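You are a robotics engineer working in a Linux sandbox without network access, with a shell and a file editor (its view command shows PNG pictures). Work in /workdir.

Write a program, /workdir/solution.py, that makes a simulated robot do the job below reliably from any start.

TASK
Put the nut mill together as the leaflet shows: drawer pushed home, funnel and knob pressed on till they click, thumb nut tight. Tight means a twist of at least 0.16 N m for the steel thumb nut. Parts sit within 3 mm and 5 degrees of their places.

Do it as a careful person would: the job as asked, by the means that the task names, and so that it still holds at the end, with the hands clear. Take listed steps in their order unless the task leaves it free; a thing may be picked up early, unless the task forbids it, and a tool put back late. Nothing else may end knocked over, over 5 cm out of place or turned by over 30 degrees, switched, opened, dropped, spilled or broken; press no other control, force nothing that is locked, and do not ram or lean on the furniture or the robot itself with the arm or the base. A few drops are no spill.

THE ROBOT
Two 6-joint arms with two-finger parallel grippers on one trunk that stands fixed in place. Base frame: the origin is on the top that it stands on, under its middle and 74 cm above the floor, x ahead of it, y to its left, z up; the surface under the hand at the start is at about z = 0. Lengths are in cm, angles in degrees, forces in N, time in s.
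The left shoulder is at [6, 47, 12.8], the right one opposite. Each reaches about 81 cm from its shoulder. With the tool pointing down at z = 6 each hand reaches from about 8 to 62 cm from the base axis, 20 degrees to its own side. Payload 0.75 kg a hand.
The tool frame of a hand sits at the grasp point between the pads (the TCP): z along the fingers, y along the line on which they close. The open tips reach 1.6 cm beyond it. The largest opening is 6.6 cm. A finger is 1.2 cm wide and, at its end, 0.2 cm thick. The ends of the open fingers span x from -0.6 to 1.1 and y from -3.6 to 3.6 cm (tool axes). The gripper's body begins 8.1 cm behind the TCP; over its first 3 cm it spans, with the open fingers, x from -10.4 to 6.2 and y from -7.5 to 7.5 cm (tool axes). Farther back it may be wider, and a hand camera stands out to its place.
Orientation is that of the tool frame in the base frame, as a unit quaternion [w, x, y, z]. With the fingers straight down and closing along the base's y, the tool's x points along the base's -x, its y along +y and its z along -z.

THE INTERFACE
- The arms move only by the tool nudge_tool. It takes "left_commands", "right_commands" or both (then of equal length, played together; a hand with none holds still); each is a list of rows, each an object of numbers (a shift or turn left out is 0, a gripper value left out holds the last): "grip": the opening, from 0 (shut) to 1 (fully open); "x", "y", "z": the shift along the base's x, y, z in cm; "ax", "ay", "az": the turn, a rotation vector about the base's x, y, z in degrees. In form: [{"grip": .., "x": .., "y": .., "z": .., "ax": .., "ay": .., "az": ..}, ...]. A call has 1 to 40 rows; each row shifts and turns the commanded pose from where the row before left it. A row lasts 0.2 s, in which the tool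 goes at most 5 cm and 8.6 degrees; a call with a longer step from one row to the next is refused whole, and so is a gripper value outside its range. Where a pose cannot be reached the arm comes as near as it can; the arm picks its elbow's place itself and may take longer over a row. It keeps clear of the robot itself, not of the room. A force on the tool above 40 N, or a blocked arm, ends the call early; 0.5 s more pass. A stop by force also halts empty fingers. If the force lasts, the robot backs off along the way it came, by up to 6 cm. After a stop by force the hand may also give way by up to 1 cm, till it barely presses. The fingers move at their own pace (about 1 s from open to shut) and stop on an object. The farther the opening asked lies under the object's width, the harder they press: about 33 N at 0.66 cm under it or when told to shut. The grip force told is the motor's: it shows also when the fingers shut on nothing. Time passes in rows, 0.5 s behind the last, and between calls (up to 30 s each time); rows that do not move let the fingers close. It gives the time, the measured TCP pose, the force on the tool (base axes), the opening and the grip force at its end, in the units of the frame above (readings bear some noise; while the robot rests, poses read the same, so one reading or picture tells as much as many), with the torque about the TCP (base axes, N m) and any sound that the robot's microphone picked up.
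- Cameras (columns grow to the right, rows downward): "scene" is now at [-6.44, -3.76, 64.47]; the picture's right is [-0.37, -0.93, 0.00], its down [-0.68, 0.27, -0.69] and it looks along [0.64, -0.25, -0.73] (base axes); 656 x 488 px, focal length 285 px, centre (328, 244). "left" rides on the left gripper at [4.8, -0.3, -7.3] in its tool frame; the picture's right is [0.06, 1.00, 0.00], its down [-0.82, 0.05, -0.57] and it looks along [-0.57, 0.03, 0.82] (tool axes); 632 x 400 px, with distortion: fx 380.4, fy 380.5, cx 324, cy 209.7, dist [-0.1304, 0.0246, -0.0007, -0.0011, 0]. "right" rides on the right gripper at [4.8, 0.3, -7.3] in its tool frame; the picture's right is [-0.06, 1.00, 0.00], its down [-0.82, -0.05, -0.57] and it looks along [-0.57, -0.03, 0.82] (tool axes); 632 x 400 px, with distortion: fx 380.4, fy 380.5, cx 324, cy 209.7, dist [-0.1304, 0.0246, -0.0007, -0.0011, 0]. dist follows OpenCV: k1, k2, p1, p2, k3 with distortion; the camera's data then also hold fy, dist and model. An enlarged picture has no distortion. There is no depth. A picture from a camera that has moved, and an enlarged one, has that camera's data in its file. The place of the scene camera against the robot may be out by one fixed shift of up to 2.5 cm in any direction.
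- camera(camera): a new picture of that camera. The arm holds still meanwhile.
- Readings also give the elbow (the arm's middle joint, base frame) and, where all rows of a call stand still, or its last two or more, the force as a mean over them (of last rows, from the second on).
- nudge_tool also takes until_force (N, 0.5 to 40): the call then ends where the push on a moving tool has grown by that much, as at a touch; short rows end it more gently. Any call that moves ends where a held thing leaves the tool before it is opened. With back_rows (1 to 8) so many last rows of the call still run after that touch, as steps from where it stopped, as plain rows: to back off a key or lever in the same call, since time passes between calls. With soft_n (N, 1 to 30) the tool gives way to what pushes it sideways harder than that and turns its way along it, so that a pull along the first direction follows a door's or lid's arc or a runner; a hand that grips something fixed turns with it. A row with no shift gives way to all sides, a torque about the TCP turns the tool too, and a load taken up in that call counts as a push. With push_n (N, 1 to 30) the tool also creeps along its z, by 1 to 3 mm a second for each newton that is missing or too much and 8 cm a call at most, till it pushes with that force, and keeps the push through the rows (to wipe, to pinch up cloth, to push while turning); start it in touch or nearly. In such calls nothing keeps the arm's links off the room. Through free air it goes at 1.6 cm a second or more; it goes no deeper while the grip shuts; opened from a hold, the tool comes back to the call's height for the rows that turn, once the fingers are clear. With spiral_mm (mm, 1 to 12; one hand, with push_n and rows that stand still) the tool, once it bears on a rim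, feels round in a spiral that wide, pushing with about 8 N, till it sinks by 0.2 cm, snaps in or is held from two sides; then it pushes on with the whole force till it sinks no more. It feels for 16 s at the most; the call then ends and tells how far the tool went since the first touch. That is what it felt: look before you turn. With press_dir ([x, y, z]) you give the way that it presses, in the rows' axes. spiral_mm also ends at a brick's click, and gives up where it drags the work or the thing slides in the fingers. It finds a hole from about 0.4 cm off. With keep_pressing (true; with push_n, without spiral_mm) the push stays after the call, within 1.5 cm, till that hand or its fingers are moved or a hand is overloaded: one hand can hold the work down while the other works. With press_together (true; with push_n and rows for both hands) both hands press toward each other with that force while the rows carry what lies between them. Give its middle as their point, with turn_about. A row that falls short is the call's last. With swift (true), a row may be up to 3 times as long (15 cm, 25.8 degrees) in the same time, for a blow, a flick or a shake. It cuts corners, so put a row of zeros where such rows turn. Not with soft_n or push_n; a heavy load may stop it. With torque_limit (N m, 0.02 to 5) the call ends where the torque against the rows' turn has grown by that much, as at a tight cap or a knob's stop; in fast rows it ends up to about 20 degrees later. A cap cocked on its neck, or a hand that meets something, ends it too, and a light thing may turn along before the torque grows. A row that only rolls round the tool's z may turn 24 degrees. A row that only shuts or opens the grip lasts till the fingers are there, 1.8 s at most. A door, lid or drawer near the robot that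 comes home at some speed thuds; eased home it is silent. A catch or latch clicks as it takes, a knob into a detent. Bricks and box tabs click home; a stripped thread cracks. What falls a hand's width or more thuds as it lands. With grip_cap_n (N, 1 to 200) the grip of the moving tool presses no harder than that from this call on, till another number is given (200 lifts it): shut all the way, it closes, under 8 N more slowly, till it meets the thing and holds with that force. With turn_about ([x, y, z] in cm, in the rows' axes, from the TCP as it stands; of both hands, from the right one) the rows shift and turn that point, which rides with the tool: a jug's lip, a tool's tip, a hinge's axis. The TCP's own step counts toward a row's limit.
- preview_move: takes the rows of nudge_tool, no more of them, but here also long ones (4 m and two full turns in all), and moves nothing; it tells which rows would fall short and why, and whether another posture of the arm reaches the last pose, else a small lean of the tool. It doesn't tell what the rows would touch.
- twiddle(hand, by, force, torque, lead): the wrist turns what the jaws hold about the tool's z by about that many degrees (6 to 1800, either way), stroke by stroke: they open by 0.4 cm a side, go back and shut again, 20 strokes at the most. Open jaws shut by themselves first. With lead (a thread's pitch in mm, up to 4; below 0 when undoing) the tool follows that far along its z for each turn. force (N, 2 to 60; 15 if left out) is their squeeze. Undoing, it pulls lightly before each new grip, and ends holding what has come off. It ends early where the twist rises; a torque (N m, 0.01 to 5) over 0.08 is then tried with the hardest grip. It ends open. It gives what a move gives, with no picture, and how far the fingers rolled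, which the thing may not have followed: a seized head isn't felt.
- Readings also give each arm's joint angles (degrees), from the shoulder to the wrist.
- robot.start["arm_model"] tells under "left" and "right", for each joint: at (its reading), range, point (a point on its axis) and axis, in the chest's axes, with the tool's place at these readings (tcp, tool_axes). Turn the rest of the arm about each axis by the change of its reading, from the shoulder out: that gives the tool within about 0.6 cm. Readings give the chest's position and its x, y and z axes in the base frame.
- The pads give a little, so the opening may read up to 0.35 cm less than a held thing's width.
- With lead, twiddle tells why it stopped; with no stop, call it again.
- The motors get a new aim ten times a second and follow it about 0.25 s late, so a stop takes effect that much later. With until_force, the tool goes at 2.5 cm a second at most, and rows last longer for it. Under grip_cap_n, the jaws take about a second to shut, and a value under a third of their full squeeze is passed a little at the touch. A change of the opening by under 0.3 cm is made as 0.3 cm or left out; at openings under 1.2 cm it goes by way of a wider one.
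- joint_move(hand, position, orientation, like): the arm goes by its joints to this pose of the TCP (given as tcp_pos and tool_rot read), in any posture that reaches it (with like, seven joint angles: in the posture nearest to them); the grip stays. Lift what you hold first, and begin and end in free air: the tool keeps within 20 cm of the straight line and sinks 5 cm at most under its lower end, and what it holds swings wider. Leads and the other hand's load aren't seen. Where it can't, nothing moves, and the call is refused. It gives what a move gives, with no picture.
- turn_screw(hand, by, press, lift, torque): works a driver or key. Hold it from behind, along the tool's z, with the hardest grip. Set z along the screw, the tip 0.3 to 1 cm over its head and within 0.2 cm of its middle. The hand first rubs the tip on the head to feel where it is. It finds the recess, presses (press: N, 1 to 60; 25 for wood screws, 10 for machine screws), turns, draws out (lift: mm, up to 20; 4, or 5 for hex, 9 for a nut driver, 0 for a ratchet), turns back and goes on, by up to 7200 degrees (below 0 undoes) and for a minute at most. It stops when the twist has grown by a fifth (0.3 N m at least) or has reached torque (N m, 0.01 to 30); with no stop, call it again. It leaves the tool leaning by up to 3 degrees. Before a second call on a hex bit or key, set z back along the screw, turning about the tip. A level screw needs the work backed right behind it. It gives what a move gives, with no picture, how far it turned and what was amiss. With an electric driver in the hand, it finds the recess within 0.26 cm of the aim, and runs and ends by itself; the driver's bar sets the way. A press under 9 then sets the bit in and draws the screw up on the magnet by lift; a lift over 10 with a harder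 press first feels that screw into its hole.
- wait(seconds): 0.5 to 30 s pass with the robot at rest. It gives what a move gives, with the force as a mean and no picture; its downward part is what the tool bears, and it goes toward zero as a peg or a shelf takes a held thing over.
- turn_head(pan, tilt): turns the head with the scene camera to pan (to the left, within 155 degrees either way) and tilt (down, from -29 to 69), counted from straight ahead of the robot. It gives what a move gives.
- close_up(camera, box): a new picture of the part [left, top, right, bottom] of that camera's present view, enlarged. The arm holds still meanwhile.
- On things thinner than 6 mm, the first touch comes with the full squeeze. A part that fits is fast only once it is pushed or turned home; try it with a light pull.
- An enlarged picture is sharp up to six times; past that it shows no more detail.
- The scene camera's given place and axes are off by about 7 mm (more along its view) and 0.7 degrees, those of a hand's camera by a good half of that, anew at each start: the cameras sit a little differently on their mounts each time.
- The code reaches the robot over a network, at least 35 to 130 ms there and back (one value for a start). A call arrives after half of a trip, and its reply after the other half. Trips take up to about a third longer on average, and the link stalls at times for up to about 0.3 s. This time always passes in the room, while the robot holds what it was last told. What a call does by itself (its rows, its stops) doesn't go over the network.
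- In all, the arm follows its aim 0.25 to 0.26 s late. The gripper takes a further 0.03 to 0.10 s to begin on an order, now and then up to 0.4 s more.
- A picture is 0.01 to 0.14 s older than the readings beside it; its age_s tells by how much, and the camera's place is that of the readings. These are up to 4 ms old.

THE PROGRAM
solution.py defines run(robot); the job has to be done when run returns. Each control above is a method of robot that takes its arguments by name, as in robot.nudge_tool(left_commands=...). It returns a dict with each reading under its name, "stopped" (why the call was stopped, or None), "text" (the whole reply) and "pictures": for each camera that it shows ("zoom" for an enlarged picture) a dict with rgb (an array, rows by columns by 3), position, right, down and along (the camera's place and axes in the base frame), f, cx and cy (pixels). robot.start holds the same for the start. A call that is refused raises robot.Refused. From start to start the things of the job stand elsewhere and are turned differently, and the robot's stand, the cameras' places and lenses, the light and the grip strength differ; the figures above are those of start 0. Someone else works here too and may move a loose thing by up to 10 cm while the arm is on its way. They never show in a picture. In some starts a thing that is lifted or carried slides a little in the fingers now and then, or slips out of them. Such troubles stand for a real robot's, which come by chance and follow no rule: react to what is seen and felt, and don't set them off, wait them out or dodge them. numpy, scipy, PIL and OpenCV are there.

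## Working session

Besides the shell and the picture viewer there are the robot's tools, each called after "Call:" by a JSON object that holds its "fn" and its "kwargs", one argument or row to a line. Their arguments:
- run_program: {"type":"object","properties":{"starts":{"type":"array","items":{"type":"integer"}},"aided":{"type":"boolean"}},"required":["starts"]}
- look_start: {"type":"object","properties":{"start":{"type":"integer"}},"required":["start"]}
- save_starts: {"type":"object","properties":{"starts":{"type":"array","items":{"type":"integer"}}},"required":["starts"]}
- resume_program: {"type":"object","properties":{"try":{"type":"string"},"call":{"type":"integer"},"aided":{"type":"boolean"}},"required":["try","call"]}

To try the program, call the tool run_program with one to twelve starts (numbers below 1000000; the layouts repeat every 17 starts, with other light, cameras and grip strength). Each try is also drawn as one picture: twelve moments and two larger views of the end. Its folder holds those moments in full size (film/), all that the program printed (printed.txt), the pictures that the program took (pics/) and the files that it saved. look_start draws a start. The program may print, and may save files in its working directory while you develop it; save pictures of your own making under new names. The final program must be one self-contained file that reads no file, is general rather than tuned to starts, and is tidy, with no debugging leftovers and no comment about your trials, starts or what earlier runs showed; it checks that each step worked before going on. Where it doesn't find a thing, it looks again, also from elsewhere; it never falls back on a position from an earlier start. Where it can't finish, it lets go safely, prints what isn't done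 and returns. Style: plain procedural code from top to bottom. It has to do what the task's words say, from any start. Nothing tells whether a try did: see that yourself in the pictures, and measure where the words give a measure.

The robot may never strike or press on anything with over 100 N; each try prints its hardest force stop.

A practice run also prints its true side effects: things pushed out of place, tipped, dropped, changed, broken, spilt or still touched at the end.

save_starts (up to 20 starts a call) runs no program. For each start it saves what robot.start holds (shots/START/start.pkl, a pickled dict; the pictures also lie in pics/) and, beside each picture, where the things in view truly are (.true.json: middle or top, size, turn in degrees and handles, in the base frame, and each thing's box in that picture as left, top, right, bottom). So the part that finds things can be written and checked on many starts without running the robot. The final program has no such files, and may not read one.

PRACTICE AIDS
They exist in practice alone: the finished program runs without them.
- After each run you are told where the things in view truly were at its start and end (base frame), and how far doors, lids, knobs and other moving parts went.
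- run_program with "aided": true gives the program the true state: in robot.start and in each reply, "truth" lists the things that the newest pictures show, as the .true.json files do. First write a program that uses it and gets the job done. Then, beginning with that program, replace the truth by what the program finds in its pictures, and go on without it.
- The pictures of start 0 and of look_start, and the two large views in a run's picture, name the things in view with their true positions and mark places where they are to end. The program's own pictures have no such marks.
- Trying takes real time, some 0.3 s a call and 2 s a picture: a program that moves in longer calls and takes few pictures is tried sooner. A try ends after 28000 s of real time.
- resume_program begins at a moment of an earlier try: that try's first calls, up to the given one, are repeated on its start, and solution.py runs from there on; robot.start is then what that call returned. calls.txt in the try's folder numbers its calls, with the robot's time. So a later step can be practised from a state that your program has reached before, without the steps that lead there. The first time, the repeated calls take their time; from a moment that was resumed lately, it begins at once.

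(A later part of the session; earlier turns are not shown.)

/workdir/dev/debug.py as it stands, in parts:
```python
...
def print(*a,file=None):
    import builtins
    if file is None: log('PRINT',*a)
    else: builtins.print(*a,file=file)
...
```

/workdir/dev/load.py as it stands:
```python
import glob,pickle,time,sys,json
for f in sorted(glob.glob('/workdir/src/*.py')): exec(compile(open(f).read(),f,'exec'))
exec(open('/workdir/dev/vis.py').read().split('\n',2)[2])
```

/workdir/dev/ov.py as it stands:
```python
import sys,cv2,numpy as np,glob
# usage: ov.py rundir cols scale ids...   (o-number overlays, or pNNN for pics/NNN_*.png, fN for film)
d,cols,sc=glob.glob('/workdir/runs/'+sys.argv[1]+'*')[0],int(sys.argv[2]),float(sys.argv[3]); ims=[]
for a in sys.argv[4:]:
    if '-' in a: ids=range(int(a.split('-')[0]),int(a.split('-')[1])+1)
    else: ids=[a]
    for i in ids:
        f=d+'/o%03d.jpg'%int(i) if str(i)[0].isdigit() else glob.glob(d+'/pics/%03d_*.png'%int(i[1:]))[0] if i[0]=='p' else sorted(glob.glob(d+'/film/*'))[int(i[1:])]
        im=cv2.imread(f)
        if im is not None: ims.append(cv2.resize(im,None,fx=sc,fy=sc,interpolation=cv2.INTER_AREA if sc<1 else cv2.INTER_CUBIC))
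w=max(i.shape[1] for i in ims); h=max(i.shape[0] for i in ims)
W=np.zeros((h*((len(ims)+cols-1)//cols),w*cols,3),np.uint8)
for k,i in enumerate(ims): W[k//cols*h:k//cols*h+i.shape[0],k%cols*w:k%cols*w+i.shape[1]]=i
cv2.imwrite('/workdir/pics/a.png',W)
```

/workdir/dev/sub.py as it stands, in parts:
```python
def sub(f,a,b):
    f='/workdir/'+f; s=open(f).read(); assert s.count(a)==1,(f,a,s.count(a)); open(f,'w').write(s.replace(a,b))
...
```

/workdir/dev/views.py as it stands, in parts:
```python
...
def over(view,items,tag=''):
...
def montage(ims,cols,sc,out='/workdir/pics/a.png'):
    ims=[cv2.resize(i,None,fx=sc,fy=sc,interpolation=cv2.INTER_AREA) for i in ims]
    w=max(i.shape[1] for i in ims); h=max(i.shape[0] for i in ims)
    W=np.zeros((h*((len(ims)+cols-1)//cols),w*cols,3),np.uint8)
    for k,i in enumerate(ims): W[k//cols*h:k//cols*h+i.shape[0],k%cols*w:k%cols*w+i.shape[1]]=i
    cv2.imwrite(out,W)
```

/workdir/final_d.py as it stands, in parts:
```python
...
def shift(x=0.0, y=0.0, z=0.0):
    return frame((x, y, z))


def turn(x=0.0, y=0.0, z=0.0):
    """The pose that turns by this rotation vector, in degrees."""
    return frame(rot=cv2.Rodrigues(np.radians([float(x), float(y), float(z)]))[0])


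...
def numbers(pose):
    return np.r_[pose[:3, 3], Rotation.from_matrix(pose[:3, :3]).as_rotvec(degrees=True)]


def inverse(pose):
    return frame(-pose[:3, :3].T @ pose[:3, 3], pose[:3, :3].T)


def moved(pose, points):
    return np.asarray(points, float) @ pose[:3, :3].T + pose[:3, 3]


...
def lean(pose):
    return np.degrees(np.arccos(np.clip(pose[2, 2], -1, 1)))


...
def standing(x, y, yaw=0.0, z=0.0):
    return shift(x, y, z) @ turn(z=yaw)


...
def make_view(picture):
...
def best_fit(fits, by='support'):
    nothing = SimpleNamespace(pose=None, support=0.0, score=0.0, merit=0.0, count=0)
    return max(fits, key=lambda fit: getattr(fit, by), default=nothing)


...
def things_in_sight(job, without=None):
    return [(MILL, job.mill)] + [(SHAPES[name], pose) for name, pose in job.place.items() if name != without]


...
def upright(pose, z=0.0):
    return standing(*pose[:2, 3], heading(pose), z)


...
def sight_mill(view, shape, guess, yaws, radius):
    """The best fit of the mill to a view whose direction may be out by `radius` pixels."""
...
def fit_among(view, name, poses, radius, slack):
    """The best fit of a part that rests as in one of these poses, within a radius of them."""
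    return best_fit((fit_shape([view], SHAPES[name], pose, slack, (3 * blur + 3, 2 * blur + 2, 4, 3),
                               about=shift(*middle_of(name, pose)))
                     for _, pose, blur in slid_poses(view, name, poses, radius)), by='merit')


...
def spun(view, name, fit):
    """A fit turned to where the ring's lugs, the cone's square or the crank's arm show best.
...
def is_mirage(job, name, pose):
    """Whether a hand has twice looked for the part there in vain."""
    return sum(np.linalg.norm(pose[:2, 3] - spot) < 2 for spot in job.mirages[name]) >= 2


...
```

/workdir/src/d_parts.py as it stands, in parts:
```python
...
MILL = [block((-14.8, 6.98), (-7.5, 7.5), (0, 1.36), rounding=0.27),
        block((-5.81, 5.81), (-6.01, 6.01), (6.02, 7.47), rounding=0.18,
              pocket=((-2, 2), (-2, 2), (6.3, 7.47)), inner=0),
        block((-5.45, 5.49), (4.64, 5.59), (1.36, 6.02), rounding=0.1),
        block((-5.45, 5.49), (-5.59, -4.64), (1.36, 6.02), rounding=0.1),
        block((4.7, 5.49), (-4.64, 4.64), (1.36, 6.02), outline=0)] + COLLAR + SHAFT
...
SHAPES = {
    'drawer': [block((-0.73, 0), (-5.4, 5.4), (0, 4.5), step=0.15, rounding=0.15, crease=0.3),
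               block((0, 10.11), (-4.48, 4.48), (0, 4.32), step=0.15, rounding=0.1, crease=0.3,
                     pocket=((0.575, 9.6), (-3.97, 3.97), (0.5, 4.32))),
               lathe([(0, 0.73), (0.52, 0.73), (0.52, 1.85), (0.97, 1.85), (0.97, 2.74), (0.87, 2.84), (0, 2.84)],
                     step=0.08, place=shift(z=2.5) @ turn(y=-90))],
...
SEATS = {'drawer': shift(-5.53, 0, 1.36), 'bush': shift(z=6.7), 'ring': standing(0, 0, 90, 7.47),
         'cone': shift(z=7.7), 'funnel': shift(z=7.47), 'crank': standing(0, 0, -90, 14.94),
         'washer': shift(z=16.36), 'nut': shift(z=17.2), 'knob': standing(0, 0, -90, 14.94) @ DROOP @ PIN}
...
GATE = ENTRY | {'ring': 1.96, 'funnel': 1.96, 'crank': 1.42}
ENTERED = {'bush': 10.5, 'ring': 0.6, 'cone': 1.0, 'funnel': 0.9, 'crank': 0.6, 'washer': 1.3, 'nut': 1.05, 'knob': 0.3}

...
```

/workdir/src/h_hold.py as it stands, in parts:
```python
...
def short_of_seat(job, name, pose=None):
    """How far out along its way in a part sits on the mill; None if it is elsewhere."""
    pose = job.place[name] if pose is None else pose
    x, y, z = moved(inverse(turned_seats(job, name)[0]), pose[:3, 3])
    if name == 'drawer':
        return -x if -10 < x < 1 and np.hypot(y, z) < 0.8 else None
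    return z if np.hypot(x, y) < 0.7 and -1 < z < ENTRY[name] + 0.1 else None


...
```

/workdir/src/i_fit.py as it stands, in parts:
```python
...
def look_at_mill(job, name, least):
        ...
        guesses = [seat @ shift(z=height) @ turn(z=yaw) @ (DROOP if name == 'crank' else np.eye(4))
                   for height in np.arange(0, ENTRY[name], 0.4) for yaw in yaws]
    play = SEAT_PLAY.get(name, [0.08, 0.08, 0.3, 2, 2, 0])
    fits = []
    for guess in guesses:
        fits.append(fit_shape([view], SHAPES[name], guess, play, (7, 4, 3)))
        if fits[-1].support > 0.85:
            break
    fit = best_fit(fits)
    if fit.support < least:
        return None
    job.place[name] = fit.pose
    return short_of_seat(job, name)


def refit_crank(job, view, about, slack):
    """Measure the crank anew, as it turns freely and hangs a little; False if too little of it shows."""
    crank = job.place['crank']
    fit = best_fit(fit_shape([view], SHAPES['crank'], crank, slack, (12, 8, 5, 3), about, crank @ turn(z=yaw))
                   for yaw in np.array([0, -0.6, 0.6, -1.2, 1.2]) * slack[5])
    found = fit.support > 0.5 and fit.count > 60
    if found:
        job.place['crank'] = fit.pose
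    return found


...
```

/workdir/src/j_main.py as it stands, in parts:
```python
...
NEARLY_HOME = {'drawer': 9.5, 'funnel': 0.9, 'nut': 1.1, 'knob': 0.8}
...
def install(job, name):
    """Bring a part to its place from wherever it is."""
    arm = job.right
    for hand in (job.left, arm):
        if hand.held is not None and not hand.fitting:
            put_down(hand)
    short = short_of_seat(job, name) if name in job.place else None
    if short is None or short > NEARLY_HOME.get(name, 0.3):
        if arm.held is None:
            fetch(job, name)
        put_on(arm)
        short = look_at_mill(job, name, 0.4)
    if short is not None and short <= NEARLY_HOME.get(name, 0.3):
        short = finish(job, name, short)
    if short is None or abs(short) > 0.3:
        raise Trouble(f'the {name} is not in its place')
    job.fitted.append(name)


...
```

```bash
cd /workdir; cat src/f_look.py; sed -n 1,147p src/c_view.py
```

```text
# ---------------------------------------------------------------- looking

def box_around(view, points, most):
    """The part of a camera's view that shows these points, enlarged `most` times at most."""
    spots = pixels(view, points)
    low, high = np.clip([spots.min(0), spots.max(0)], 0, view.size)
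    half = view.size / 2 / np.clip(np.min(view.size / (high - low + 1)), 1, most)
    middle = np.clip((low + high) / 2, half, view.size - half)
    return [int(value) for value in np.r_[middle - half, middle + half]]


def photograph(job, camera, box=None):
    if box is None:
        return make_view(call(job, 'camera', camera=camera)['pictures'][camera])
    return make_view(call(job, 'close_up', camera=camera, box=box)['pictures']['zoom'])


def padded(points, margin):
    return np.vstack([points + margin * way for way in np.r_[np.eye(3), -np.eye(3)]])


def things_in_sight(job, without=None):
    return [(MILL, job.mill)] + [(SHAPES[name], pose) for name, pose in job.place.items() if name != without]


def arm_blockers(arm):
    """Boxes round an arm and what it holds, for telling what they hide from the scene camera."""
    angles = angles_now(arm) + arm.offsets
    forearm, pose = (arm.base @ each for each in links(arm, angles))
    upper = arm.base @ shift(*arm.shoulder) @ turn(z=angles[0]) @ turn(y=angles[1])
    hand = [block(*((hull[:, i].min(), hull[:, i + 1].max()) for i in (0, 2)), hull[:, 4], step=1.0)
            for hull in loaded_hulls(arm)]
    return [(hand, pose), ([block((-4, 4), (-5, 5), (-4, FOREARM + 3), step=2.0)], forearm),
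            ([block((-4, 9), (-5.5, 5.5), (-4, UPPER_ARM + 3), step=2.0)], upper)]


def scene_view(job, points=None, most=5.5):
    """A picture from the scene camera, enlarged on the points if there are any."""
    view = photograph(job, 'scene', None if points is None else box_around(job.overview, points, most))
    view.pose = job.scene_fix @ view.pose
    view.blockers = [(ROBOT, np.eye(4))] + arm_blockers(job.left) + arm_blockers(job.right)
    return view


def lens_at(arm, pose):
    """The hand camera's view, without a picture, for this pose of the tool."""
    lens = arm.lens
    return SimpleNamespace(pose=pose @ arm.mount, size=lens.size, focal=lens.focal, centre=lens.centre, dist=lens.dist)


def hand_view(arm, points=None, most=3.0):
    """A picture from a hand's camera, enlarged on the points if there are any."""
    view = photograph(arm.job, arm.hand, None if points is None else box_around(lens_at(arm, tool(arm)), points, most))
    view.angles, view.tool = angles_now(arm), tool(arm)
    view.pose = view.tool @ arm.mount
    fingers = finger_screens(opening(arm))
    view.blockers = [(fingers, view.tool)]
    for piece in fingers:
        rim = np.vstack([np.linspace(a, b, 12) for a, b in zip(piece.corners, np.roll(piece.corners, -1, 0))])
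        cv2.fillPoly(view.free, [pixels(view, moved(view.tool, rim)).astype(np.int32)], 0.0)
    view.free = cv2.erode(view.free, np.ones((9, 9)))
    return view


def ground_spot(view, spots, height):
    """Where the sight lines through these pixels meet a level plane."""
    flat = (np.asarray(spots, float).reshape(-1, 2) - view.centre) / view.focal
    if view.dist is not None:
        flat = cv2.undistortPoints(flat[:, None], np.eye(3), np.asarray(view.dist, float))[:, 0]
    rays = np.c_[flat, np.ones(len(flat))] @ view.pose[:3, :3].T
    return view.pose[:3, 3] + rays * (height - view.pose[2, 3]) / np.minimum(rays[:, 2:], -0.05)


def viewpoints(arm, target, distances, tilts, leans, margin):
    """The clear joint angles from which the hand's camera looks at a point, leaning away from the shoulder."""
    hulls, points, found = loaded_hulls(arm), obstacles(arm.job), []
    across = unit(np.cross(target - arm.shoulder, (0, 0, 1)))
    for distance, tilt, outward, yaw in itertools.product(distances, tilts, leans, range(0, 360, 20)):
        spot = moved(arm.mount, distance * unit(np.array([0, -0.15, 1])))
        pose = shift(*target) @ turn(*outward * across) @ turn(z=yaw) @ turn(y=180 + tilt) @ shift(*-spot)
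        angles = angles_for(arm, pose)
        if angles[2] > WELL_BENT and clearance(arm, angles, hulls, points) >= margin:
            found.append(angles)
    return found


# ---------------------------------------------------------------- the mill, and calibration on it

def upright(pose, z=0.0):
    return standing(*pose[:2, 3], heading(pose), z)


def mill_view(job):
    return scene_view(job, padded(moved(job.mill, MILL_POINTS), 0.5))


def mill_shape(job):
    return MILL + placed(SHAPES['funnel'], SEATS['funnel']) * ('funnel' in job.fitted)


def sight_mill(view, shape, guess, yaws, radius):
    """The best fit of the mill to a view whose direction may be out by `radius` pixels."""
    fits = []
    for _, pose, (right, down) in slide_search(view, shape, [guess @ turn(z=yaw) for yaw in yaws], radius, 3, keep=5):
        swing = view.pose @ turn(*np.degrees([-down / view.focal[1], right / view.focal[0], 0])) @ inverse(view.pose)
        fits.append(fit_shape([view], shape, swing @ pose, [2, 2, 2, 5, 5, 5], reaches=(12, 12, 8, 5, 3, 3)))
        if fits[-1].support > 0.85:
            break
    return best_fit(fits)


def spot_mill(job):
    """The red mill's pose as the scene camera sees it, or None."""
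    job.overview = view = scene_view(job)
    red, green, blue = np.moveaxis(view.soft, 2, 0)
    mask = (red > 1.9 * green + 4) & (green < 1.4 * blue + 6)
    _, _, stats, middles = cv2.connectedComponentsWithStats(mask.astype(np.uint8))
    for blob in 1 + np.argsort(-stats[1:, cv2.CC_STAT_AREA])[:3]:
        guess = standing(*ground_spot(view, middles[blob], 7.0)[0, :2])
        close = scene_view(job, padded(moved(guess, MILL_POINTS), 5))
        fit = sight_mill(close, mill_shape(job), guess, range(-180, 180, 6), 70)
        if fit.support > 0.6:
            return fit.pose
    return None


def find_mill(job):
    """Turn the head till it sees the mill, and take the mill to stand level on the table."""
    job.scene_fix = np.eye(4)
    for pan, tilt in ((-12, 60), (-35, 55), (15, 55)):
        call(job, 'turn_head', pan=pan, tilt=tilt)
        seen = spot_mill(job)
        if seen is not None:
            job.mill = upright(seen)
            return align_scene_camera(job)
    raise Trouble('the mill is not to be seen')


def refind_mill(job):
    """Make sure of the mill's pose, which may have been moved."""
    if not follow_mill(job, mill_view(job), 7.0):
        seen = spot_mill(job)
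        if seen is None:
            raise Trouble('the mill is not to be seen')
        move_mill(job, upright(seen))


def follow_mill(job, view, height):
    """Measure the mill anew, as seen at this height of its shaft; False if it is not where it was."""
    blockers = view.blockers
    view.blockers = blockers + things_in_sight(job)[1:]
    fit = best_fit(fit_shape([view], mill_shape(job), job.mill, [0.5, 0.5, 0.05, 0.1, 0.1, 1.5], reaches,
                             about=job.mill @ shift(z=height)) for reaches in ((5, 3, 3), (20, 12, 8, 5, 3, 3)))
    view.blockers = blockers
    if fit.support > 0.55 and fit.count > 200:
        move_mill(job, upright(fit.pose @ shift(z=height)))
    return fit.support > 0.45 or fit.count < 100


def move_mill(job, pose):
    for name in job.fitted:
        job.place[name] = pose @ inverse(job.mill) @ job.place[name]
    job.mill = pose


def align_scene_camera(job):
    """Correct the scene camera's pose so that it sees the mill where the hand does."""
    view = scene_view(job, padded(moved(job.mill, MILL_POINTS), 4))
    first = sight_mill(view, MILL, job.mill, (-3, 0, 3), 90).pose
    fit = fit_shape([view], MILL, job.mill, [2, 2, 2, 0.7, 0.7, 0.7], (5, 3, 3), about=view.pose, first=first)
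    if fit.support < 0.6:
        raise Trouble('the scene camera does not show the mill where the hand sees it')
    job.scene_fix = job.mill @ inverse(fit.pose) @ job.scene_fix
    job.overview = scene_view(job)


def whitener(fit, shift_floor, turn_floor):
    """The matrix that scales a pose error by how well the fit knows each of its directions."""
    spread = np.linalg.inv(fit.know) + np.diag(np.repeat([shift_floor, turn_floor], 3) ** 2)
    return np.linalg.cholesky(np.linalg.inv(spread)).T


def sight_fingers(arm):
    """Measure where the camera sits on the hand by the outline of the fingers."""
    set_opening(arm, 4.6)
    view = photograph(arm.job, arm.hand)
    view.pose, shape = arm.given_mount, finger_edges(opening(arm))
    set_opening(arm, FULL_OPENING)
    across, slack = np.linspace(-0.8, 0.8, 5), [0.5] * 3 + [0.6] * 3
    fit = best_fit((fit_shape([view], shape, np.eye(4), slack, (20, 14, 8, 5, 3, 3), view.pose, shift(*seed))
                    for seed in itertools.product(across, across, (-0.6, 0, 0.6))), by='score')
    if fit.score > max(0.6, arm.finger_score):
        arm.finger_fit, arm.finger_score = (inverse(fit.pose) @ view.pose, whitener(fit, 0.02, 0.1)), fit.score


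def calibrate(arm):
    """Solve for the joints' offsets and the camera's mount that explain all sightings of the mill."""
    job = arm.job
    base_doubt, mill_doubt = ([0.3, 0.3, 0.3], [3.0] * 3) if arm is job.right else ([2.0, 0.3, 0.3], [1e-3] * 3)
    doubt = np.r_[base_doubt, np.repeat([0.15, 0.5, 0.5, 1.0, 2.5], 3), mill_doubt]

    def residuals(x):
        base, mount, mill = motion(x[:6]), arm.given_mount @ motion(x[6:12]), arm.first_mill @ standing(*x[18:])
        errors = [weight @ numbers(inverse(base @ links(arm, angles + x[12:18])[1] @ mount @ seen) @ mill)
                  for angles, seen, weight in arm.sightings]
        if arm.finger_fit is not None:
            errors.append(arm.finger_fit[1] @ numbers(inverse(mount) @ arm.finger_fit[0]))
        return np.concatenate(errors + [x / doubt])

    arm.unknowns = x = least_squares(residuals, arm.unknowns, loss='soft_l1', f_scale=2, x_scale=doubt, max_nfev=15).x
    arm.base, arm.mount, arm.offsets = motion(x[:6]), arm.given_mount @ motion(x[6:12]), x[12:18]
    job.mill = arm.first_mill @ standing(*x[18:])


def calibrate_arm(arm, count):
    """Look at the mill from several well spread postures, and calibrate the arm on that."""
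    job = arm.job
    arm.first_mill, arm.unknowns, arm.sightings = job.mill, np.zeros(21), []
    leans = (0,) if arm is job.right else (0, 15, 30)
    choices = [angles for angles in viewpoints(arm, moved(job.mill, (-2, 0, 8)), (22, 29, 36), (-25, 0, 25), leans, 3.9)
               if pose_at(arm, angles)[2, 3] > 23]
    visited = [angles_now(arm)]
    for _ in range(2 * count):
        if len(arm.sightings) >= count or not choices:
            break
        apart = [min(np.linalg.norm((angles - old) * [2, 2, 2, 2, 2, 1]) for old in visited) for angles in choices]
        visited.append(choices.pop(int(np.argmax(apart) if arm.sightings else np.argmin(apart))))
        path = clear_path(arm, visited[-1])
        if path is None:
            continue
        play_rows(arm, path)
        if arm.finger_score < 0.87:
            sight_fingers(arm)
        view = hand_view(arm)
        fit = sight_mill(view, MILL, job.mill, (-6, -3, 0, 3, 6), 90 if len(arm.sightings) < 2 else 40)
        if fit.support > 0.7:
            arm.sightings.append((view.angles, inverse(view.pose) @ fit.pose, whitener(fit, 0.03, 0.1)))
            calibrate(arm)
    if len(arm.sightings) < count - 2:
        raise Trouble(f'the {arm.hand} hand could not make out the mill')

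# ---------------------------------------------------------------- pictures

def make_view(picture):
    rotation = Rotation.from_matrix(np.c_[picture['right'], picture['down'], picture['along']])
    rgb = np.asarray(picture['rgb'], np.float32)
    return SimpleNamespace(
        rgb=rgb, soft=cv2.GaussianBlur(rgb, (0, 0), 1.0), size=np.array(rgb.shape[1::-1]),
        pose=frame(picture['position'], rotation.as_matrix()), blockers=[],
        free=np.ones(rgb.shape[:2], np.float32),
        focal=np.array([picture['f'], picture.get('fy', picture['f'])]),
        centre=np.array([picture['cx'], picture['cy']]) - 0.5, dist=picture.get('dist'))


def pixels(view, points, camera=None):
    local = moved(inverse(view.pose if camera is None else camera), points)
    flat = np.clip(local[..., :2] / np.maximum(local[..., 2:], 1e-3), -1.6, 1.6)
    if view.dist is not None:
        k1, k2, p1, p2, k3 = view.dist
        x, y = flat[..., 0], flat[..., 1]
        r2 = x * x + y * y
        gain = 1 + r2 * (k1 + r2 * (k2 + r2 * k3))
        flat = np.stack([x * gain + 2 * p1 * x * y + p2 * (r2 + 2 * x * x),
                         y * gain + p1 * (r2 + 2 * y * y) + 2 * p2 * x * y], -1)
    return flat * view.focal + view.centre


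def in_picture(view, spots, margin=4):
    return np.all((spots > margin) & (spots < view.size - 1 - margin), axis=-1)


def colours(image, spots):
    """The image's values at these spots, interpolated."""
    grid = np.asarray(spots, np.float32).reshape(len(spots), -1, 2)
    values = cv2.remap(image, grid, None, cv2.INTER_LINEAR, borderMode=cv2.BORDER_REPLICATE)
    return values.reshape(spots.shape[:-1] + image.shape[2:])


def visible_edges(view, shape, pose, gap=3.0):
    """The edge samples of a shape that this view should show, some pixels apart."""
    eye = view.pose[:3, 3]
    point, tangent, weight, probe = all_edges(shape, moved(inverse(pose), eye))
    spots = pixels(view, moved(pose, point))
    index = np.flatnonzero((weight > 0) & in_picture(view, spots))
    index = index[~hidden([(shape, pose)] + view.blockers, moved(pose, probe[index]), eye)]
    index = index[np.unique(np.round(spots[index] / gap) @ [1, 10000], return_index=True)[1]]
    along = unit(pixels(view, moved(pose, point[index] + 0.01 * tangent[index])) - spots[index])
    return SimpleNamespace(view=view, index=index, point=point[index], weight=weight[index],
                           spots=spots[index], normal=along[:, ::-1] * [1, -1])


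def find_edges(edges, reach):
    """Along each sample's normal: the offsets and clearness of the three best colour steps."""
    offsets = np.arange(-reach - 2, reach + 3.0)
    along = edges.normal[:, ::-1] * [1, -1]
    line = edges.spots[:, None] + offsets[:, None] * edges.normal[:, None]
    strip = sum(colours(edges.view.soft, line + side * along[:, None]) for side in (-2, 0, 2)) / 3
    step = np.linalg.norm(strip[:, 2:] - strip[:, :-2], axis=2)
    before, peak, after = step[:, :-2], step[:, 1:-1], step[:, 2:]
    clear = peak / (peak + 6 + 0.08 * strip[:, 2:-2].mean(2))
    clear *= (peak > before) & (peak >= after) & (peak > 0.25 * peak.max(1, keepdims=True))
    clear = np.clip((clear - 0.2) / 0.6, 0, 1)
    where = offsets[2:-2] + 0.5 * (before - after) / np.minimum(before - 2 * peak + after, -1e-6)
    best = np.argsort(-clear, axis=1)[:, :3]
    edges.offsets, edges.clear = np.take_along_axis(where, best, 1), np.take_along_axis(clear, best, 1)


def misfit(edges, spots, spread):
    """For each sample, the distance to the likeliest colour step and the trust in it."""
    miss = dot(spots - edges.spots, edges.normal)[:, None] - edges.offsets
    trust = edges.clear / (1 + (miss / spread) ** 2) ** 2
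    pick = np.arange(len(miss)), trust.argmax(1)
    return miss[pick], trust[pick]


def fit_shape(views, shape, pose, slack, reaches=(10, 5, 3), about=None, first=None):
    """Refine an expected pose on the edges in the views, beginning at the pose `first`.

    slack is the doubt along and about the axes of the frame `about` (else the shape's own).
    The result's support is the share of the shape's edges that the pictures bear out. Its score
    also weighs how clearly they show, and its merit how many they are.
    """
    slack, free, probe = np.asarray(slack, float), np.flatnonzero(slack), 1e-3
    about = pose if about is None else about
    local = inverse(about) @ pose
    result = SimpleNamespace(pose=pose if first is None else first, support=0.0, score=0.0, merit=0.0, count=0)
    state = numbers(inverse(about) @ result.pose @ inverse(local))
    prior = np.diag(slack[free] ** -2.0)
    for reach in reaches:
        sets = [visible_edges(view, shape, result.pose) for view in views]
        sets = [edges for edges in sets if len(edges.point) > 5]
        if not sets:
            break
        for edges in sets:
            find_edges(edges, reach)
        weight = np.concatenate([edges.weight for edges in sets])
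        normal = np.concatenate([edges.normal for edges in sets])
        for spread in np.geomspace(reach / 2, max(reach / 5, 0.8), 4):
            poses = [about @ motion(state + nudge) @ local for nudge in [0, *(probe * np.eye(6)[free])]]
            spots = [[pixels(edges.view, moved(each, edges.point)) for edges in sets] for each in poses]
            miss, trust = np.hstack([misfit(edges, at, spread) for edges, at in zip(sets, spots[0])])
            slope = np.stack([dot(np.vstack(at) - np.vstack(spots[0]), normal) / probe for at in spots[1:]], 1)
            pull = slope.T * trust * weight / (4 * spread ** 2)
            result.know = pull @ slope + prior
            state[free] -= np.linalg.solve(result.know, pull @ miss + prior @ state[free])
        result.pose, result.count = about @ motion(state) @ local, len(weight)
        result.support = np.sum(weight * (np.abs(miss) < 1.5) * (trust > 0.02)) / weight.sum()
        trust = np.concatenate([misfit(edges, at, 1.5)[1] for edges, at in zip(sets, spots[0])])
        result.score, result.merit = weight @ trust / weight.sum(), weight @ (trust - 0.2)
    return result


def best_fit(fits, by='support'):
    nothing = SimpleNamespace(pose=None, support=0.0, score=0.0, merit=0.0, count=0)
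    return max(fits, key=lambda fit: getattr(fit, by), default=nothing)


def edge_field(view, shrink):
    """Per pixel of a reduced picture, the direction of the colour step as a doubled angle."""
    small = cv2.resize(view.rgb, None, fx=1 / shrink, fy=1 / shrink, interpolation=cv2.INTER_AREA)
    small = cv2.GaussianBlur(small, (0, 0), 0.8)
    gx, gy = (cv2.Sobel(small, cv2.CV_32F, *order, scale=0.25) for order in ((1, 0), (0, 1)))
    field = np.dstack([dot(gx, gx) - dot(gy, gy), 2 * dot(gx, gy)])
    power = dot(gx, gx) + dot(gy, gy)
    field /= (power + (6 + 0.1 * small.mean(2)) ** 2)[..., None]
    field *= cv2.resize(view.free, field.shape[1::-1])[..., None]
    return cv2.GaussianBlur(field, (0, 0), 1.0)


def slide_search(view, shape, poses, radius, shrink=2, keep=3):
    """Slide each pose's outline over the picture: the best (score, pose, pixel shift) found."""
    reach = int(radius / shrink) + 1
    field = np.pad(edge_field(view, shrink), ((reach, reach), (reach, reach), (0, 0)))
    found = []
    for pose in poses:
        edges = visible_edges(view, shape, pose, gap=2.0 * shrink)
        score = np.zeros((2 * reach + 1, 2 * reach + 1), np.float32)
        nx, ny = edges.normal.T
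        cells = np.round((edges.spots + 0.5) / shrink - 0.5).astype(int)
        for (x, y), a, b in zip(cells, edges.weight * (nx * nx - ny * ny), edges.weight * 2 * nx * ny):
            window = field[y:y + 2 * reach + 1, x:x + 2 * reach + 1]
            score += float(a) * window[..., 0] + float(b) * window[..., 1]
        score /= edges.weight.sum() + 5
        rows, columns = np.nonzero(score >= cv2.dilate(score, np.ones((5, 5))))
        for i in np.argsort(-score[rows, columns])[:keep]:
            found.append((score[rows[i], columns[i]], pose, shrink * np.array([columns[i] - reach, rows[i] - reach])))
    return sorted(found, key=lambda item: -item[0])[:keep]
```

```bash
cd /workdir; ls runs/072_start264/pics | grep png | awk -F_ '$1>=150 && $1<=260' | tr '\n' ' '; echo; grep -c -E "camera|close_up|turn_head" runs/072_start264/calls.txt; awk 'NR<=422 && /camera|close_up/' runs/072_start264/calls.txt | wc -l; ls -la --time-style=full-iso runs/072_start264/pics | sed -n 1,12p; cat runs/072_start264/pics/000_scene.json; cat dev/jobs.py
```

```text
174_zoom.png 177_zoom.png 187_zoom.png 189_zoom.png 190_right.png 219_zoom.png 223_zoom.png 232_zoom.png 240_zoom.png 241_zoom.png 242_scene.png 243_zoom.png 244_zoom.png 245_zoom.png 246_zoom.png 247_zoom.png 248_zoom.png 249_zoom.png 250_zoom.png 251_zoom.png 252_zoom.png 254_zoom.png 
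359
104
total 109776
drwxr-xr-x 2 agent agent  28672 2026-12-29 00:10:18.582748509 +0000 .
drwxr-xr-x 4 agent agent   4096 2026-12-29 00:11:08.629786387 +0000 ..
-rw-r--r-- 1 agent agent    272 1970-01-01 00:00:00.000000000 +0000 000_left.json
-rw-r--r-- 1 agent agent 330379 1970-01-01 00:00:00.000000000 +0000 000_left.png
-rw-r--r-- 1 agent agent    278 1970-01-01 00:00:00.000000000 +0000 000_right.json
-rw-r--r-- 1 agent agent 286853 1970-01-01 00:00:00.000000000 +0000 000_right.png
-rw-r--r-- 1 agent agent    195 1970-01-01 00:00:00.000000000 +0000 000_scene.json
-rw-r--r-- 1 agent agent 430291 1970-01-01 00:00:00.000000000 +0000 000_scene.png
-rw-r--r-- 1 agent agent    196 1970-01-01 00:00:00.000000000 +0000 010_scene.json
-rw-r--r-- 1 agent agent 431579 1970-01-01 00:00:00.000000000 +0000 010_scene.png
-rw-r--r-- 1 agent agent    196 1970-01-01 00:00:00.000000000 +0000 011_zoom.json
{"position": [-7.79, -1.84, 62.36], "right": [-0.2179, -0.976, 0.0], "down": [-0.8404, 0.1877, -0.5084], "along": [0.4962, -0.1108, -0.8611], "f": 334.3, "cx": 328.0, "cy": 244.0, "age_s": 0.023}exec(open('/workdir/dev/views.py').read())
import base64
def get_job(run,tag,k=0):
    f=sorted(glob.glob('/workdir/runs/%s/job_%s_*.txt'%(run,tag)),key=lambda s:int(s.split('_')[-1][:-4]))[k]
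    job,truth,calls=pickle.loads(zlib.decompress(base64.b64decode(open(f).read()))); job.margin=.6; job.dice=np.random.default_rng(0); job.upset=False; job.specks=getattr(job,'specks',ROBOT_POINTS); job.mirages=getattr(job,'mirages',defaultdict(list)); return job
def why(arm,pose,width,job):
    a=angles_for(arm,pose); h=hand_hulls(width,job.margin)
    if overreach(arm,a): return 'range %s el %.0f'%(np.round(a),links(arm,a)[0][1,3])
    out={}
    for n,p in [('mill',moved(job.mill,MILL_POINTS)),('clutter',job.clutter)]+[(n,moved(p,POINTS[n])) for n,p in job.place.items()]:
        c=clearance(arm,a,h,p,low=True)
        if c<1: out[n]=round(float(c),2)
    return out if len(out)<9 else 'wall/table'
def get_calls(run):
    f=open('/workdir/runs/%s/calls.pkl'%run,'rb'); C=[None]
    while 1:
        try: C.append(pickle.load(f))
        except EOFError: return C
def trace(job,run,a,b,hand='right'):
    arm=getattr(job,hand)
    for i,(c,k,r) in list(enumerate(get_calls(run)[1:],1))[a-1:b]:
        if c=='nudge_tool' and hand+'_commands' in k:
            job.reply=r; rows=k[hand+'_commands']; d=np.array([sum(x.get(n,0) for x in rows) for n in 'xyz'])
            print(i,len(rows),d,moved(tool(arm),(0,0,TIP)),np.array(r[hand+'_wrist_force']).round(),opening(arm),why(arm,tool(arm),opening(arm),job))
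```

```bash
cd /workdir; ls runs/072_start264/pics | grep png | tail -n +4 | sed -n 92,112p | tr '\n' ' '; echo; awk '/camera|close_up/{n++; if(n>=92&&n<=112) print n,$0}' runs/072_start264/calls.txt
```

```text
384_zoom.png 385_zoom.png 386_zoom.png 387_zoom.png 390_zoom.png 401_zoom.png 404_zoom.png 405_right.png 438_zoom.png 441_zoom.png 453_zoom.png 461_zoom.png 462_zoom.png 463_scene.png 464_zoom.png 465_zoom.png 466_zoom.png 467_zoom.png 468_zoom.png 469_zoom.png 470_zoom.png 
92 347 589.8 s close_up
93 348 590.9 s close_up
94 349 592.0 s close_up
95 350 593.2 s close_up
96 353 602.6 s close_up
97 364 615.7 s close_up
98 366 622.1 s close_up
99 367 624.0 s camera
100 399 661.7 s close_up
101 402 667.5 s close_up
102 414 681.3 s close_up
103 421 699.7 s close_up
104 422 699.9 s close_up
105 423 700.9 s camera
106 424 701.0 s close_up
107 425 701.3 s close_up
108 426 701.4 s close_up
109 427 701.6 s close_up
110 428 701.7 s close_up
111 429 701.9 s close_up
112 430 703.7 s close_up
```

```bash
cd /workdir; python3 dev/ov.py 072_start264 3 0.66 p438 p441 p453 p461 p462 p464
```

```text
(no output)
```

View /workdir/pics/a.png

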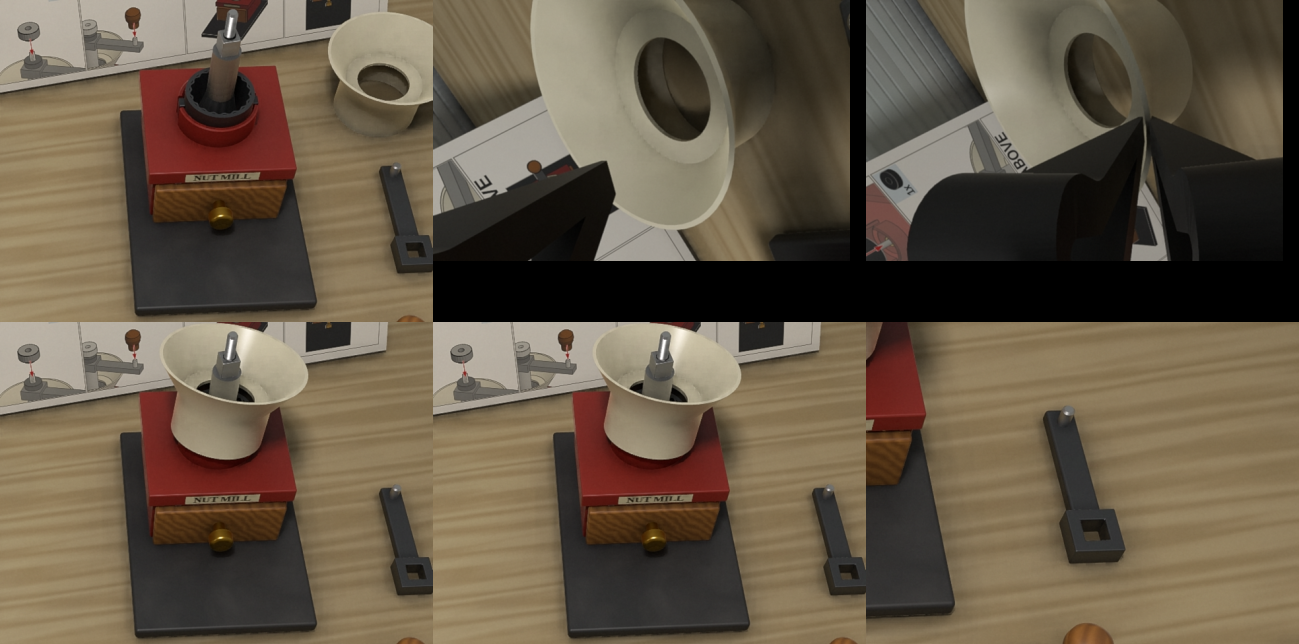

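```bash
cd /workdir; cat dev/views.py; cat dev/sub.py; for d in runs/06*; do n=$(ls $d | grep -c '^job_'); [ $n -gt 0 ] && echo -n "$(basename $d):$n "; done; echo; head -5 dev/e1[0-9].py dev/e2[0-9].py | cut -c1-150 | head -90
```

```text
exec(open('/workdir/dev/load.py').read())
import zlib
np.set_printoptions(precision=2, suppress=True, linewidth=220)
def load_view(f):
    d=pickle.loads(zlib.decompress(open(f,'rb').read())); v=SimpleNamespace(**d.pop('view'))
    for shape,_ in v.blockers:
        for s in shape:
            if not hasattr(s,'middle'): e=s.corners if s.kind=='screen' else s.rows[:,:3]; s.middle=(e.min(0)+e.max(0))/2; s.radius=np.linalg.norm(np.ptp(e,axis=0))/2+.2
    v.rgb=v.rgb.astype(np.float32); v.free=v.free.astype(np.float32); v.soft=cv2.GaussianBlur(v.rgb,(0,0),1.0); return v,SimpleNamespace(**d)
def over(view,items,tag=''):
    im=np.clip(255*(view.rgb/255)**.75,0,255).astype(np.uint8)
    for shape,pose in items:
        e=visible_edges(view,shape,pose,gap=4)
        if len(e.point)<1: continue
        find_edges(e,3); m,t=misfit(e,e.spots,1.0)
        for u,mm,tt in zip(e.spots,m,t):
            x,y=np.round(u).astype(int); im[y:y+2,x:x+2]=(0,255,0) if abs(mm)<1.5 and tt>.02 else (255,0,255)
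    cv2.putText(im,tag,(3,16),0,.55,(255,255,0),1); return im[...,::-1].copy()
def montage(ims,cols,sc,out='/workdir/pics/a.png'):
    ims=[cv2.resize(i,None,fx=sc,fy=sc,interpolation=cv2.INTER_AREA) for i in ims]
    w=max(i.shape[1] for i in ims); h=max(i.shape[0] for i in ims)
    W=np.zeros((h*((len(ims)+cols-1)//cols),w*cols,3),np.uint8)
    for k,i in enumerate(ims): W[k//cols*h:k//cols*h+i.shape[0],k%cols*w:k%cols*w+i.shape[1]]=i
    cv2.imwrite(out,W)
def sub(f,a,b):
    f='/workdir/'+f; s=open(f).read(); assert s.count(a)==1,(f,a,s.count(a)); open(f,'w').write(s.replace(a,b))
def span(f,a,b,new):
    f='/workdir/'+f; s=open(f).read(); i=s.index(a); j=s.index(b,i) if b else len(s); open(f,'w').write(s[:i]+new+s[j:])
062_start119:9 062_start120:9 062_start121:9 062_start122:10 062_start123:11 062_start124:14 062_start125:10 062_start126:10 066_start242:10 067_start242:3 068_start242:10 069_start242:2 
==> dev/e10.py <==
def run2(robot):
    job=load_job(robot); right=job.right
    try: fit_part(job,'nut')
    except Trouble as t:
        log('TROUBLE',t); let_go(right,4)

==> dev/e11.py <==
def from_truth(job):
    fix=job.mill@inverse(truth_pose(DBG.truth['mill']))
    for n in SHAPES:
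        if n in DBG.truth and n not in job.fitted and n not in (job.left.held,job.right.held):
            t=DBG.truth[n]

==> dev/e12.py <==
def assemble(job):
    get_ready(job); dump_job(job,'drawer'); log('READY t',job.reply['time'],round(_time.time()-DBG.t0))

==> dev/e13.py <==

import random
def tlog(tag,name,job):
    t=DBG.truth.get(name,{}); p=job.place.get(name)
    fix=job.mill@inverse(truth_pose(DBG.truth['mill']))

==> dev/e14.py <==

def run(robot):
    job=SimpleNamespace(robot=robot,reply=robot.start,clicks=0,left=None,right=None); DBG.job=None
    arm=SimpleNamespace(job=job,hand='left',shoulder=np.array([6,47,12.82]),lead=np.zeros(6),held=None); job.left=job.right=arm; job.place={}
    log('EXP',job.reply['left_joint angles'],job.reply['left_tcp_pos'])

==> dev/e15.py <==

import random
EXP=SimpleNamespace(rnd=None,armed=None,done=set(),last=None)
def _co(r,arm,name,grasp):
    if EXP.rnd is None: EXP.rnd=random.Random(int(arm.job.mill[0,3]*1e4))

==> dev/e20.py <==

def install(job,name):
    if name!='knob': return
    arm=job.right; height=SEATS['nut'][2,3]
    yaw=min(range(0,360,20),key=lambda each:abs(angles_for(arm,over_nut(arm,each,height))[5]))

==> dev/e21.py <==

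DBG.wrong=set()
def _wrong(seat,arm):
    n=arm.held
    if n in ('cone','knob') and n not in DBG.wrong:

==> dev/e22.py <==

_DONE=['drawer','ring','bush','cone','funnel']
_DONE=[n for n in SEATS if n in _DONE]
def get_ready(job):
    global MILL

==> dev/e23.py <==

class Enough(BaseException): pass
def _stop(job,name):
    if name in ('washer',) or _time.time()-DBG.t0>1000: raise Enough()
wrap_fn('install',None,_stop)

==> dev/e24.py <==

class Enough(BaseException): pass
DBG.did=False
def _hi(r,arm,name,grasp):
    if name=='cone' and arm.fitting is False and arm.hand=='right' and not DBG.did:
```

```bash
cd /workdir; grep -h "SEAT ring\|SEAT funnel" runs/06[3-9]*/log.txt | awk '{print $3,$4,$6, "tilt",$10,$11}' | sort | awk '{printf "%s | ",$0} END{print ""}' | cut -c1-3500
```

```text
(no output)
```

```bash
cd /workdir; grep -h "SEAT ring\|SEAT funnel" runs/0[56]*/log.txt | awk '{print $3,$4,$6, "t",$10,$11}' | sort | awk '{printf "%s | ",$0} END{print ""}' | cut -c1-2500; ls runs/062_start12[0-2] | grep job_ | tr '\n' ' '; df -h /workdir | tail -1; cat dev/e15.py
```

```text
funnel 0.01 0.9 t 0.03 -0.04 | funnel 0.02 0.88 t 0.05 -0.00 | funnel 0.02 0.9 t 0.08 -0.01 | funnel 0.02 0.91 t 0.10 0.04 | funnel 0.02 0.92 t 0.09 0.01 | funnel 0.02 0.93 t 0.08 -0.00 | funnel 0.03 0.88 t 0.03 -0.09 | funnel 0.03 0.89 t 0.07 0.00 | funnel 0.03 0.89 t 0.11 0.01 | funnel 0.03 0.9 t 0.04 -0.10 | funnel 0.03 0.91 t 0.01 -0.03 | funnel 0.03 0.91 t 0.05 -0.05 | funnel 0.03 0.91 t 0.06 0.01 | funnel 0.03 0.92 t 0.01 -0.03 | funnel 0.03 0.93 t 0.07 0.04 | funnel 0.03 0.94 t 0.06 -0.01 | funnel 0.04 0.88 t 0.02 0.00 | funnel 0.04 0.88 t 0.06 -0.00 | funnel 0.04 0.89 t 0.06 -0.05 | funnel 0.04 0.89 t 0.11 0.05 | funnel 0.04 0.92 t 0.06 -0.01 | funnel 0.05 0.89 t 0.03 -0.12 | funnel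 0.05 0.89 t 0.06 -0.03 | funnel 0.05 0.89 t 0.10 0.02 | funnel 0.05 0.9 t 0.00 -0.05 | funnel 0.05 0.92 t -0.04 -0.10 | funnel 0.05 0.94 t 0.07 0.02 | funnel 0.06 0.88 t 0.04 0.02 | funnel 0.06 0.88 t 0.07 -0.06 | funnel 0.06 0.89 t 0.03 -0.08 | funnel 0.06 0.89 t 0.06 -0.11 | funnel 0.06 0.9 t 0.05 -0.06 | funnel 0.06 0.91 t 0.06 -0.02 | funnel 0.06 0.91 t 0.09 -0.01 | funnel 0.06 0.92 t 0.07 -0.02 | funnel 0.06 0.92 t 0.08 0.08 | funnel 0.06 0.93 t 0.07 -0.01 | funnel 0.07 0.87 t 0.06 -0.04 | funnel 0.07 0.89 t 0.01 -0.08 | funnel 0.07 0.92 t 0.03 -0.02 | funnel 0.08 0.87 t 0.04 -0.11 | funnel 0.08 0.88 t -0.01 -0.12 | funnel 0.08 0.89 t 0.00 -0.04 | funnel 0.08 0.9 t 0.01 -0.07 | funnel 0.08 0.9 t 0.01 -0.08 | funnel 0.08 0.9 t 0.01 -0.10 | funnel 0.08 0.92 t 0.03 -0.04 | funnel 0.11 0.88 t 0.04 -0.06 | funnel 0.14 0.88 t 0.06 -0.01 | funnel 0.14 0.89 t 0.01 -0.09 | funnel 0.14 0.89 t 0.06 -0.01 | funnel 0.14 0.9 t 0.03 -0.00 | funnel 0.14 0.9 t 0.03 -0.04 | funnel 0.14 0.9 t 0.07 -0.02 | funnel 0.14 0.9 t 0.07 0.04 | funnel 0.14 0.93 t 0.06 0.03 | funnel 0.14 0.93 t 0.09 0.01 | funnel 0.15 0.88 t 0.04 -0.10 | funnel 0.15 0.89 t 0.02 -0.04 | funnel 0.15 0.89 t 0.02 -0.06 | funnel 0.15 0.89 t 0.10 0.06 | funnel 0.15 0.9 t 0.03 0.01 | funnel 0.15 0.92 t 0.07 -0.02 | funnel 0.15 0.92 t 0.11 0.05 | funnel 0.15 0.93 t -0.04 -0.08 | funnel 0.15 0.93 t 0.00 -0.03 | funnel 0.15 0.93 t 0.06 0.00 | funnel 0.15 0.94 t 0.06 -0.03 | funnel 0.16 0.87 t 0.08 0.00 | funnel 0.16 0.88 t 0.09 0.00 | funnel 0.16 0.89 t 0.01 -0.12 | funnel 0.16 0.9 t 0.00 -0.05 | funnel 0.16 0.92 t 0.06 0.03 | funnel 0.16 0.92 t 0.07 -0.03 | funnel 0.17 0.86 t 0.03 -0.00 | funnel 0.17 0.89 t 0.07 -0.04 | funnel 0.17 0.92 t 0.04 -0.02 | funnel 0.17 0.92 t 0.07 0.06 | funnel 0.17 0.94 t 0.08 0.04 | funnel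 
job_bush_205.txt job_cone_308.txt job_crank_457.txt job_drawer_77.txt job_funnel_389.txt job_knob_641.txt job_nut_542.txt job_ring_245.txt job_washer_488.txt job_bush_157.txt job_cone_270.txt job_crank_490.txt job_drawer_69.txt job_funnel_433.txt job_knob_662.txt job_nut_559.txt job_ring_198.txt job_washer_522.txt job_bush_178.txt job_cone_298.txt job_crank_479.txt job_drawer_109.txt job_drawer_70.txt job_funnel_421.txt job_knob_683.txt job_nut_575.txt job_ring_244.txt job_washer_513.txt /dev/vda        252G   27G   55G  33% /

import random
EXP=SimpleNamespace(rnd=None,armed=None,done=set(),last=None)
def _co(r,arm,name,grasp):
    if EXP.rnd is None: EXP.rnd=random.Random(int(arm.job.mill[0,3]*1e4))
    EXP.armed=None
    if name not in EXP.done and name not in arm.job.fitted and 'crank' not in arm.job.fitted[:0]:
        EXP.done.add(name)
        if EXP.rnd.random()<0.55 and short_of_seat(arm.job,name,arm.taken_from) is None:
            EXP.armed=(0,EXP.rnd.randint(2,5)) if EXP.rnd.random()<0.4 else (1,EXP.rnd.randint(2,12))
wrap_fn('close_on',_co)
_call15=call
def call(job,control,**k):
    for arm in (job.left,job.right):
        key=arm.hand+'_commands'
        if control=='nudge_tool' and key in k and arm.held and EXP.armed and len(k[key])>2:
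            skip,row=EXP.armed
            if skip: EXP.armed=(0,row); break
            EXP.armed=None; row=min(row,len(k[key])-1); rows=[dict(r) for r in k[key][:row+2]]
            rows[row-1]['grip']=min(1.0,(opening(arm)+2.0)/6.6)
            name=arm.held; _call15(job,control,**{key:rows}); _call15(job,'wait',seconds=1.5)
            arm.held=None; arm.lead=np.zeros(6); EXP.last=name
            log('PRINT EXP dropped',name,'row',row,'tool',f2(tool(arm)[:3,3]))
            raise Trouble('dropped on purpose')
    return _call15(job,control,**k)
def _ts(r,job,name):
    if EXP.last:
        n=EXP.last; EXP.last=None; t=DBG.truth.get(n,{}); p=job.place.get(n)
        fix=job.mill@inverse(truth_pose(DBG.truth['mill']))
        log('PRINT EXP lies',n,'true',np.round(moved(fix,t['centre']),1),'tilt',t['tilt'],'| est',None if p is None else (np.round(moved(p,(POINTS[n].min(0)+POINTS[n].max(0))/2),1),round(lean(p))))
wrap_fn('take_stock',_ts)
```

```bash
cd /workdir; cp -r src src_d; python3 - <<'E'
exec(open('dev/sub.py').read())
sub('src/d_parts.py',"""ENTERED = {'bush': 10.5,""","""WIDE_BORED = ('ring', 'funnel')
ENTERED = {'bush': 10.5,""")
sub('src/h_hold.py',"""    return z if np.hypot(x, y) < 0.7 and -1 < z""","""    return z if np.hypot(x, y) < (2.2 if name in WIDE_BORED else 0.7) and -1 < z""")
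sub('src/i_fit.py',"""    fit = best_fit(fits)
    if fit.support < least:
        return None
""","""    fit = best_fit(fits)
    if fit.support < least and name in WIDE_BORED:
        fit = fit_askew(job, view, name, seat)
    if fit.support < least:
        return None
""")
sub('src/i_fit.py',"""def refit_crank(""",'''def fit_askew(job, view, name, seat):
    """The best clear fit of a part that has fallen over the shaft and hangs askew on the collar."""
    fits = []
    for height in (1, 2, 3):
        poses = [seat @ shift(z=height) @ turn(*angle * turn(z=way)[:3, 0])
                 for angle in (6, 14, 22) for way in range(0, 360, 30)]
        fit = fit_among(view, name, poses, 1.5, [0.6, 0.6, 0.6, 6, 6, 0])
        if fit.support > 0.4 and short_of_seat(job, name, fit.pose) and not is_mirage(job, name, fit.pose):
            fits.append(spun(view, name, fit))
    return best_fit((fit for fit in fits if fit.support > 0.7), by='merit')


def refit_crank(''')
sub('src/j_main.py',"""    if short is None or short > NEARLY_HOME.get(name, 0.3):
        if arm.held""","""    if short is None or short > NEARLY_HOME.get(name, 0.3) or name in WIDE_BORED and lean(job.place[name]) > 6:
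        if arm.held""")
E
cat dev/load.py
cat > dev/t45.py <<'E'
exec(open('/workdir/dev/jobs.py').read())
import json,time
from PIL import Image
def pic(n):
    d=json.load(open('runs/072_start264/pics/%s.json'%n)); d['rgb']=np.array(Image.open('runs/072_start264/pics/%s.png'%n).convert('RGB')); return make_view(d)
v=pic('438_zoom'); f=sight_mill(v,MILL,standing(38.3,-21.8,-9),range(-10,11,3),90); print(f.support,numbers(f.pose))
fix=upright(f.pose)@inverse(f.pose)
job=SimpleNamespace(mill=upright(f.pose),place={},fitted=['drawer','bush','ring','cone'],mirages=defaultdict(list))
job.place={n:job.mill@SEATS[n] for n in job.fitted}
ims=[]
for n in ('462_zoom','438_zoom'):
    v=pic(n); v.pose=fix@v.pose; v.blockers=things_in_sight(job); t=time.time()
    f=fit_askew(job,v,'funnel',job.mill@SEATS['funnel']); print(n,f.support,f.score,f.merit,time.time()-t)
    if f.pose is not None: print(numbers(inverse(job.mill@SEATS['funnel'])@f.pose),moved(inverse(job.mill),moved(f.pose,(0,0,3.2)))); ims.append(over(v,[(SHAPES['funnel'],f.pose)]))
montage(ims,2,1)
E
export OMP_NUM_THREADS=1 OPENBLAS_NUM_THREADS=1; python3 dev/t45.py
```

```text
import glob,pickle,time,sys,json
for f in sorted(glob.glob('/workdir/src/*.py')): exec(compile(open(f).read(),f,'exec'))
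exec(open('/workdir/dev/vis.py').read().split('\n',2)[2])
0.7098312073186445 [ 38.8  -21.85   1.18  -0.31  -0.35  -9.46]
462_zoom 0.8526119402985075 0.6802833249905321 257.4318621949252 1.5709750652313232
[-0.05  0.04  1.04  7.02 11.77  0.02] [ 0.61 -0.35 11.62]
438_zoom 0.0 0.0 0.0 1.5881938934326172
```

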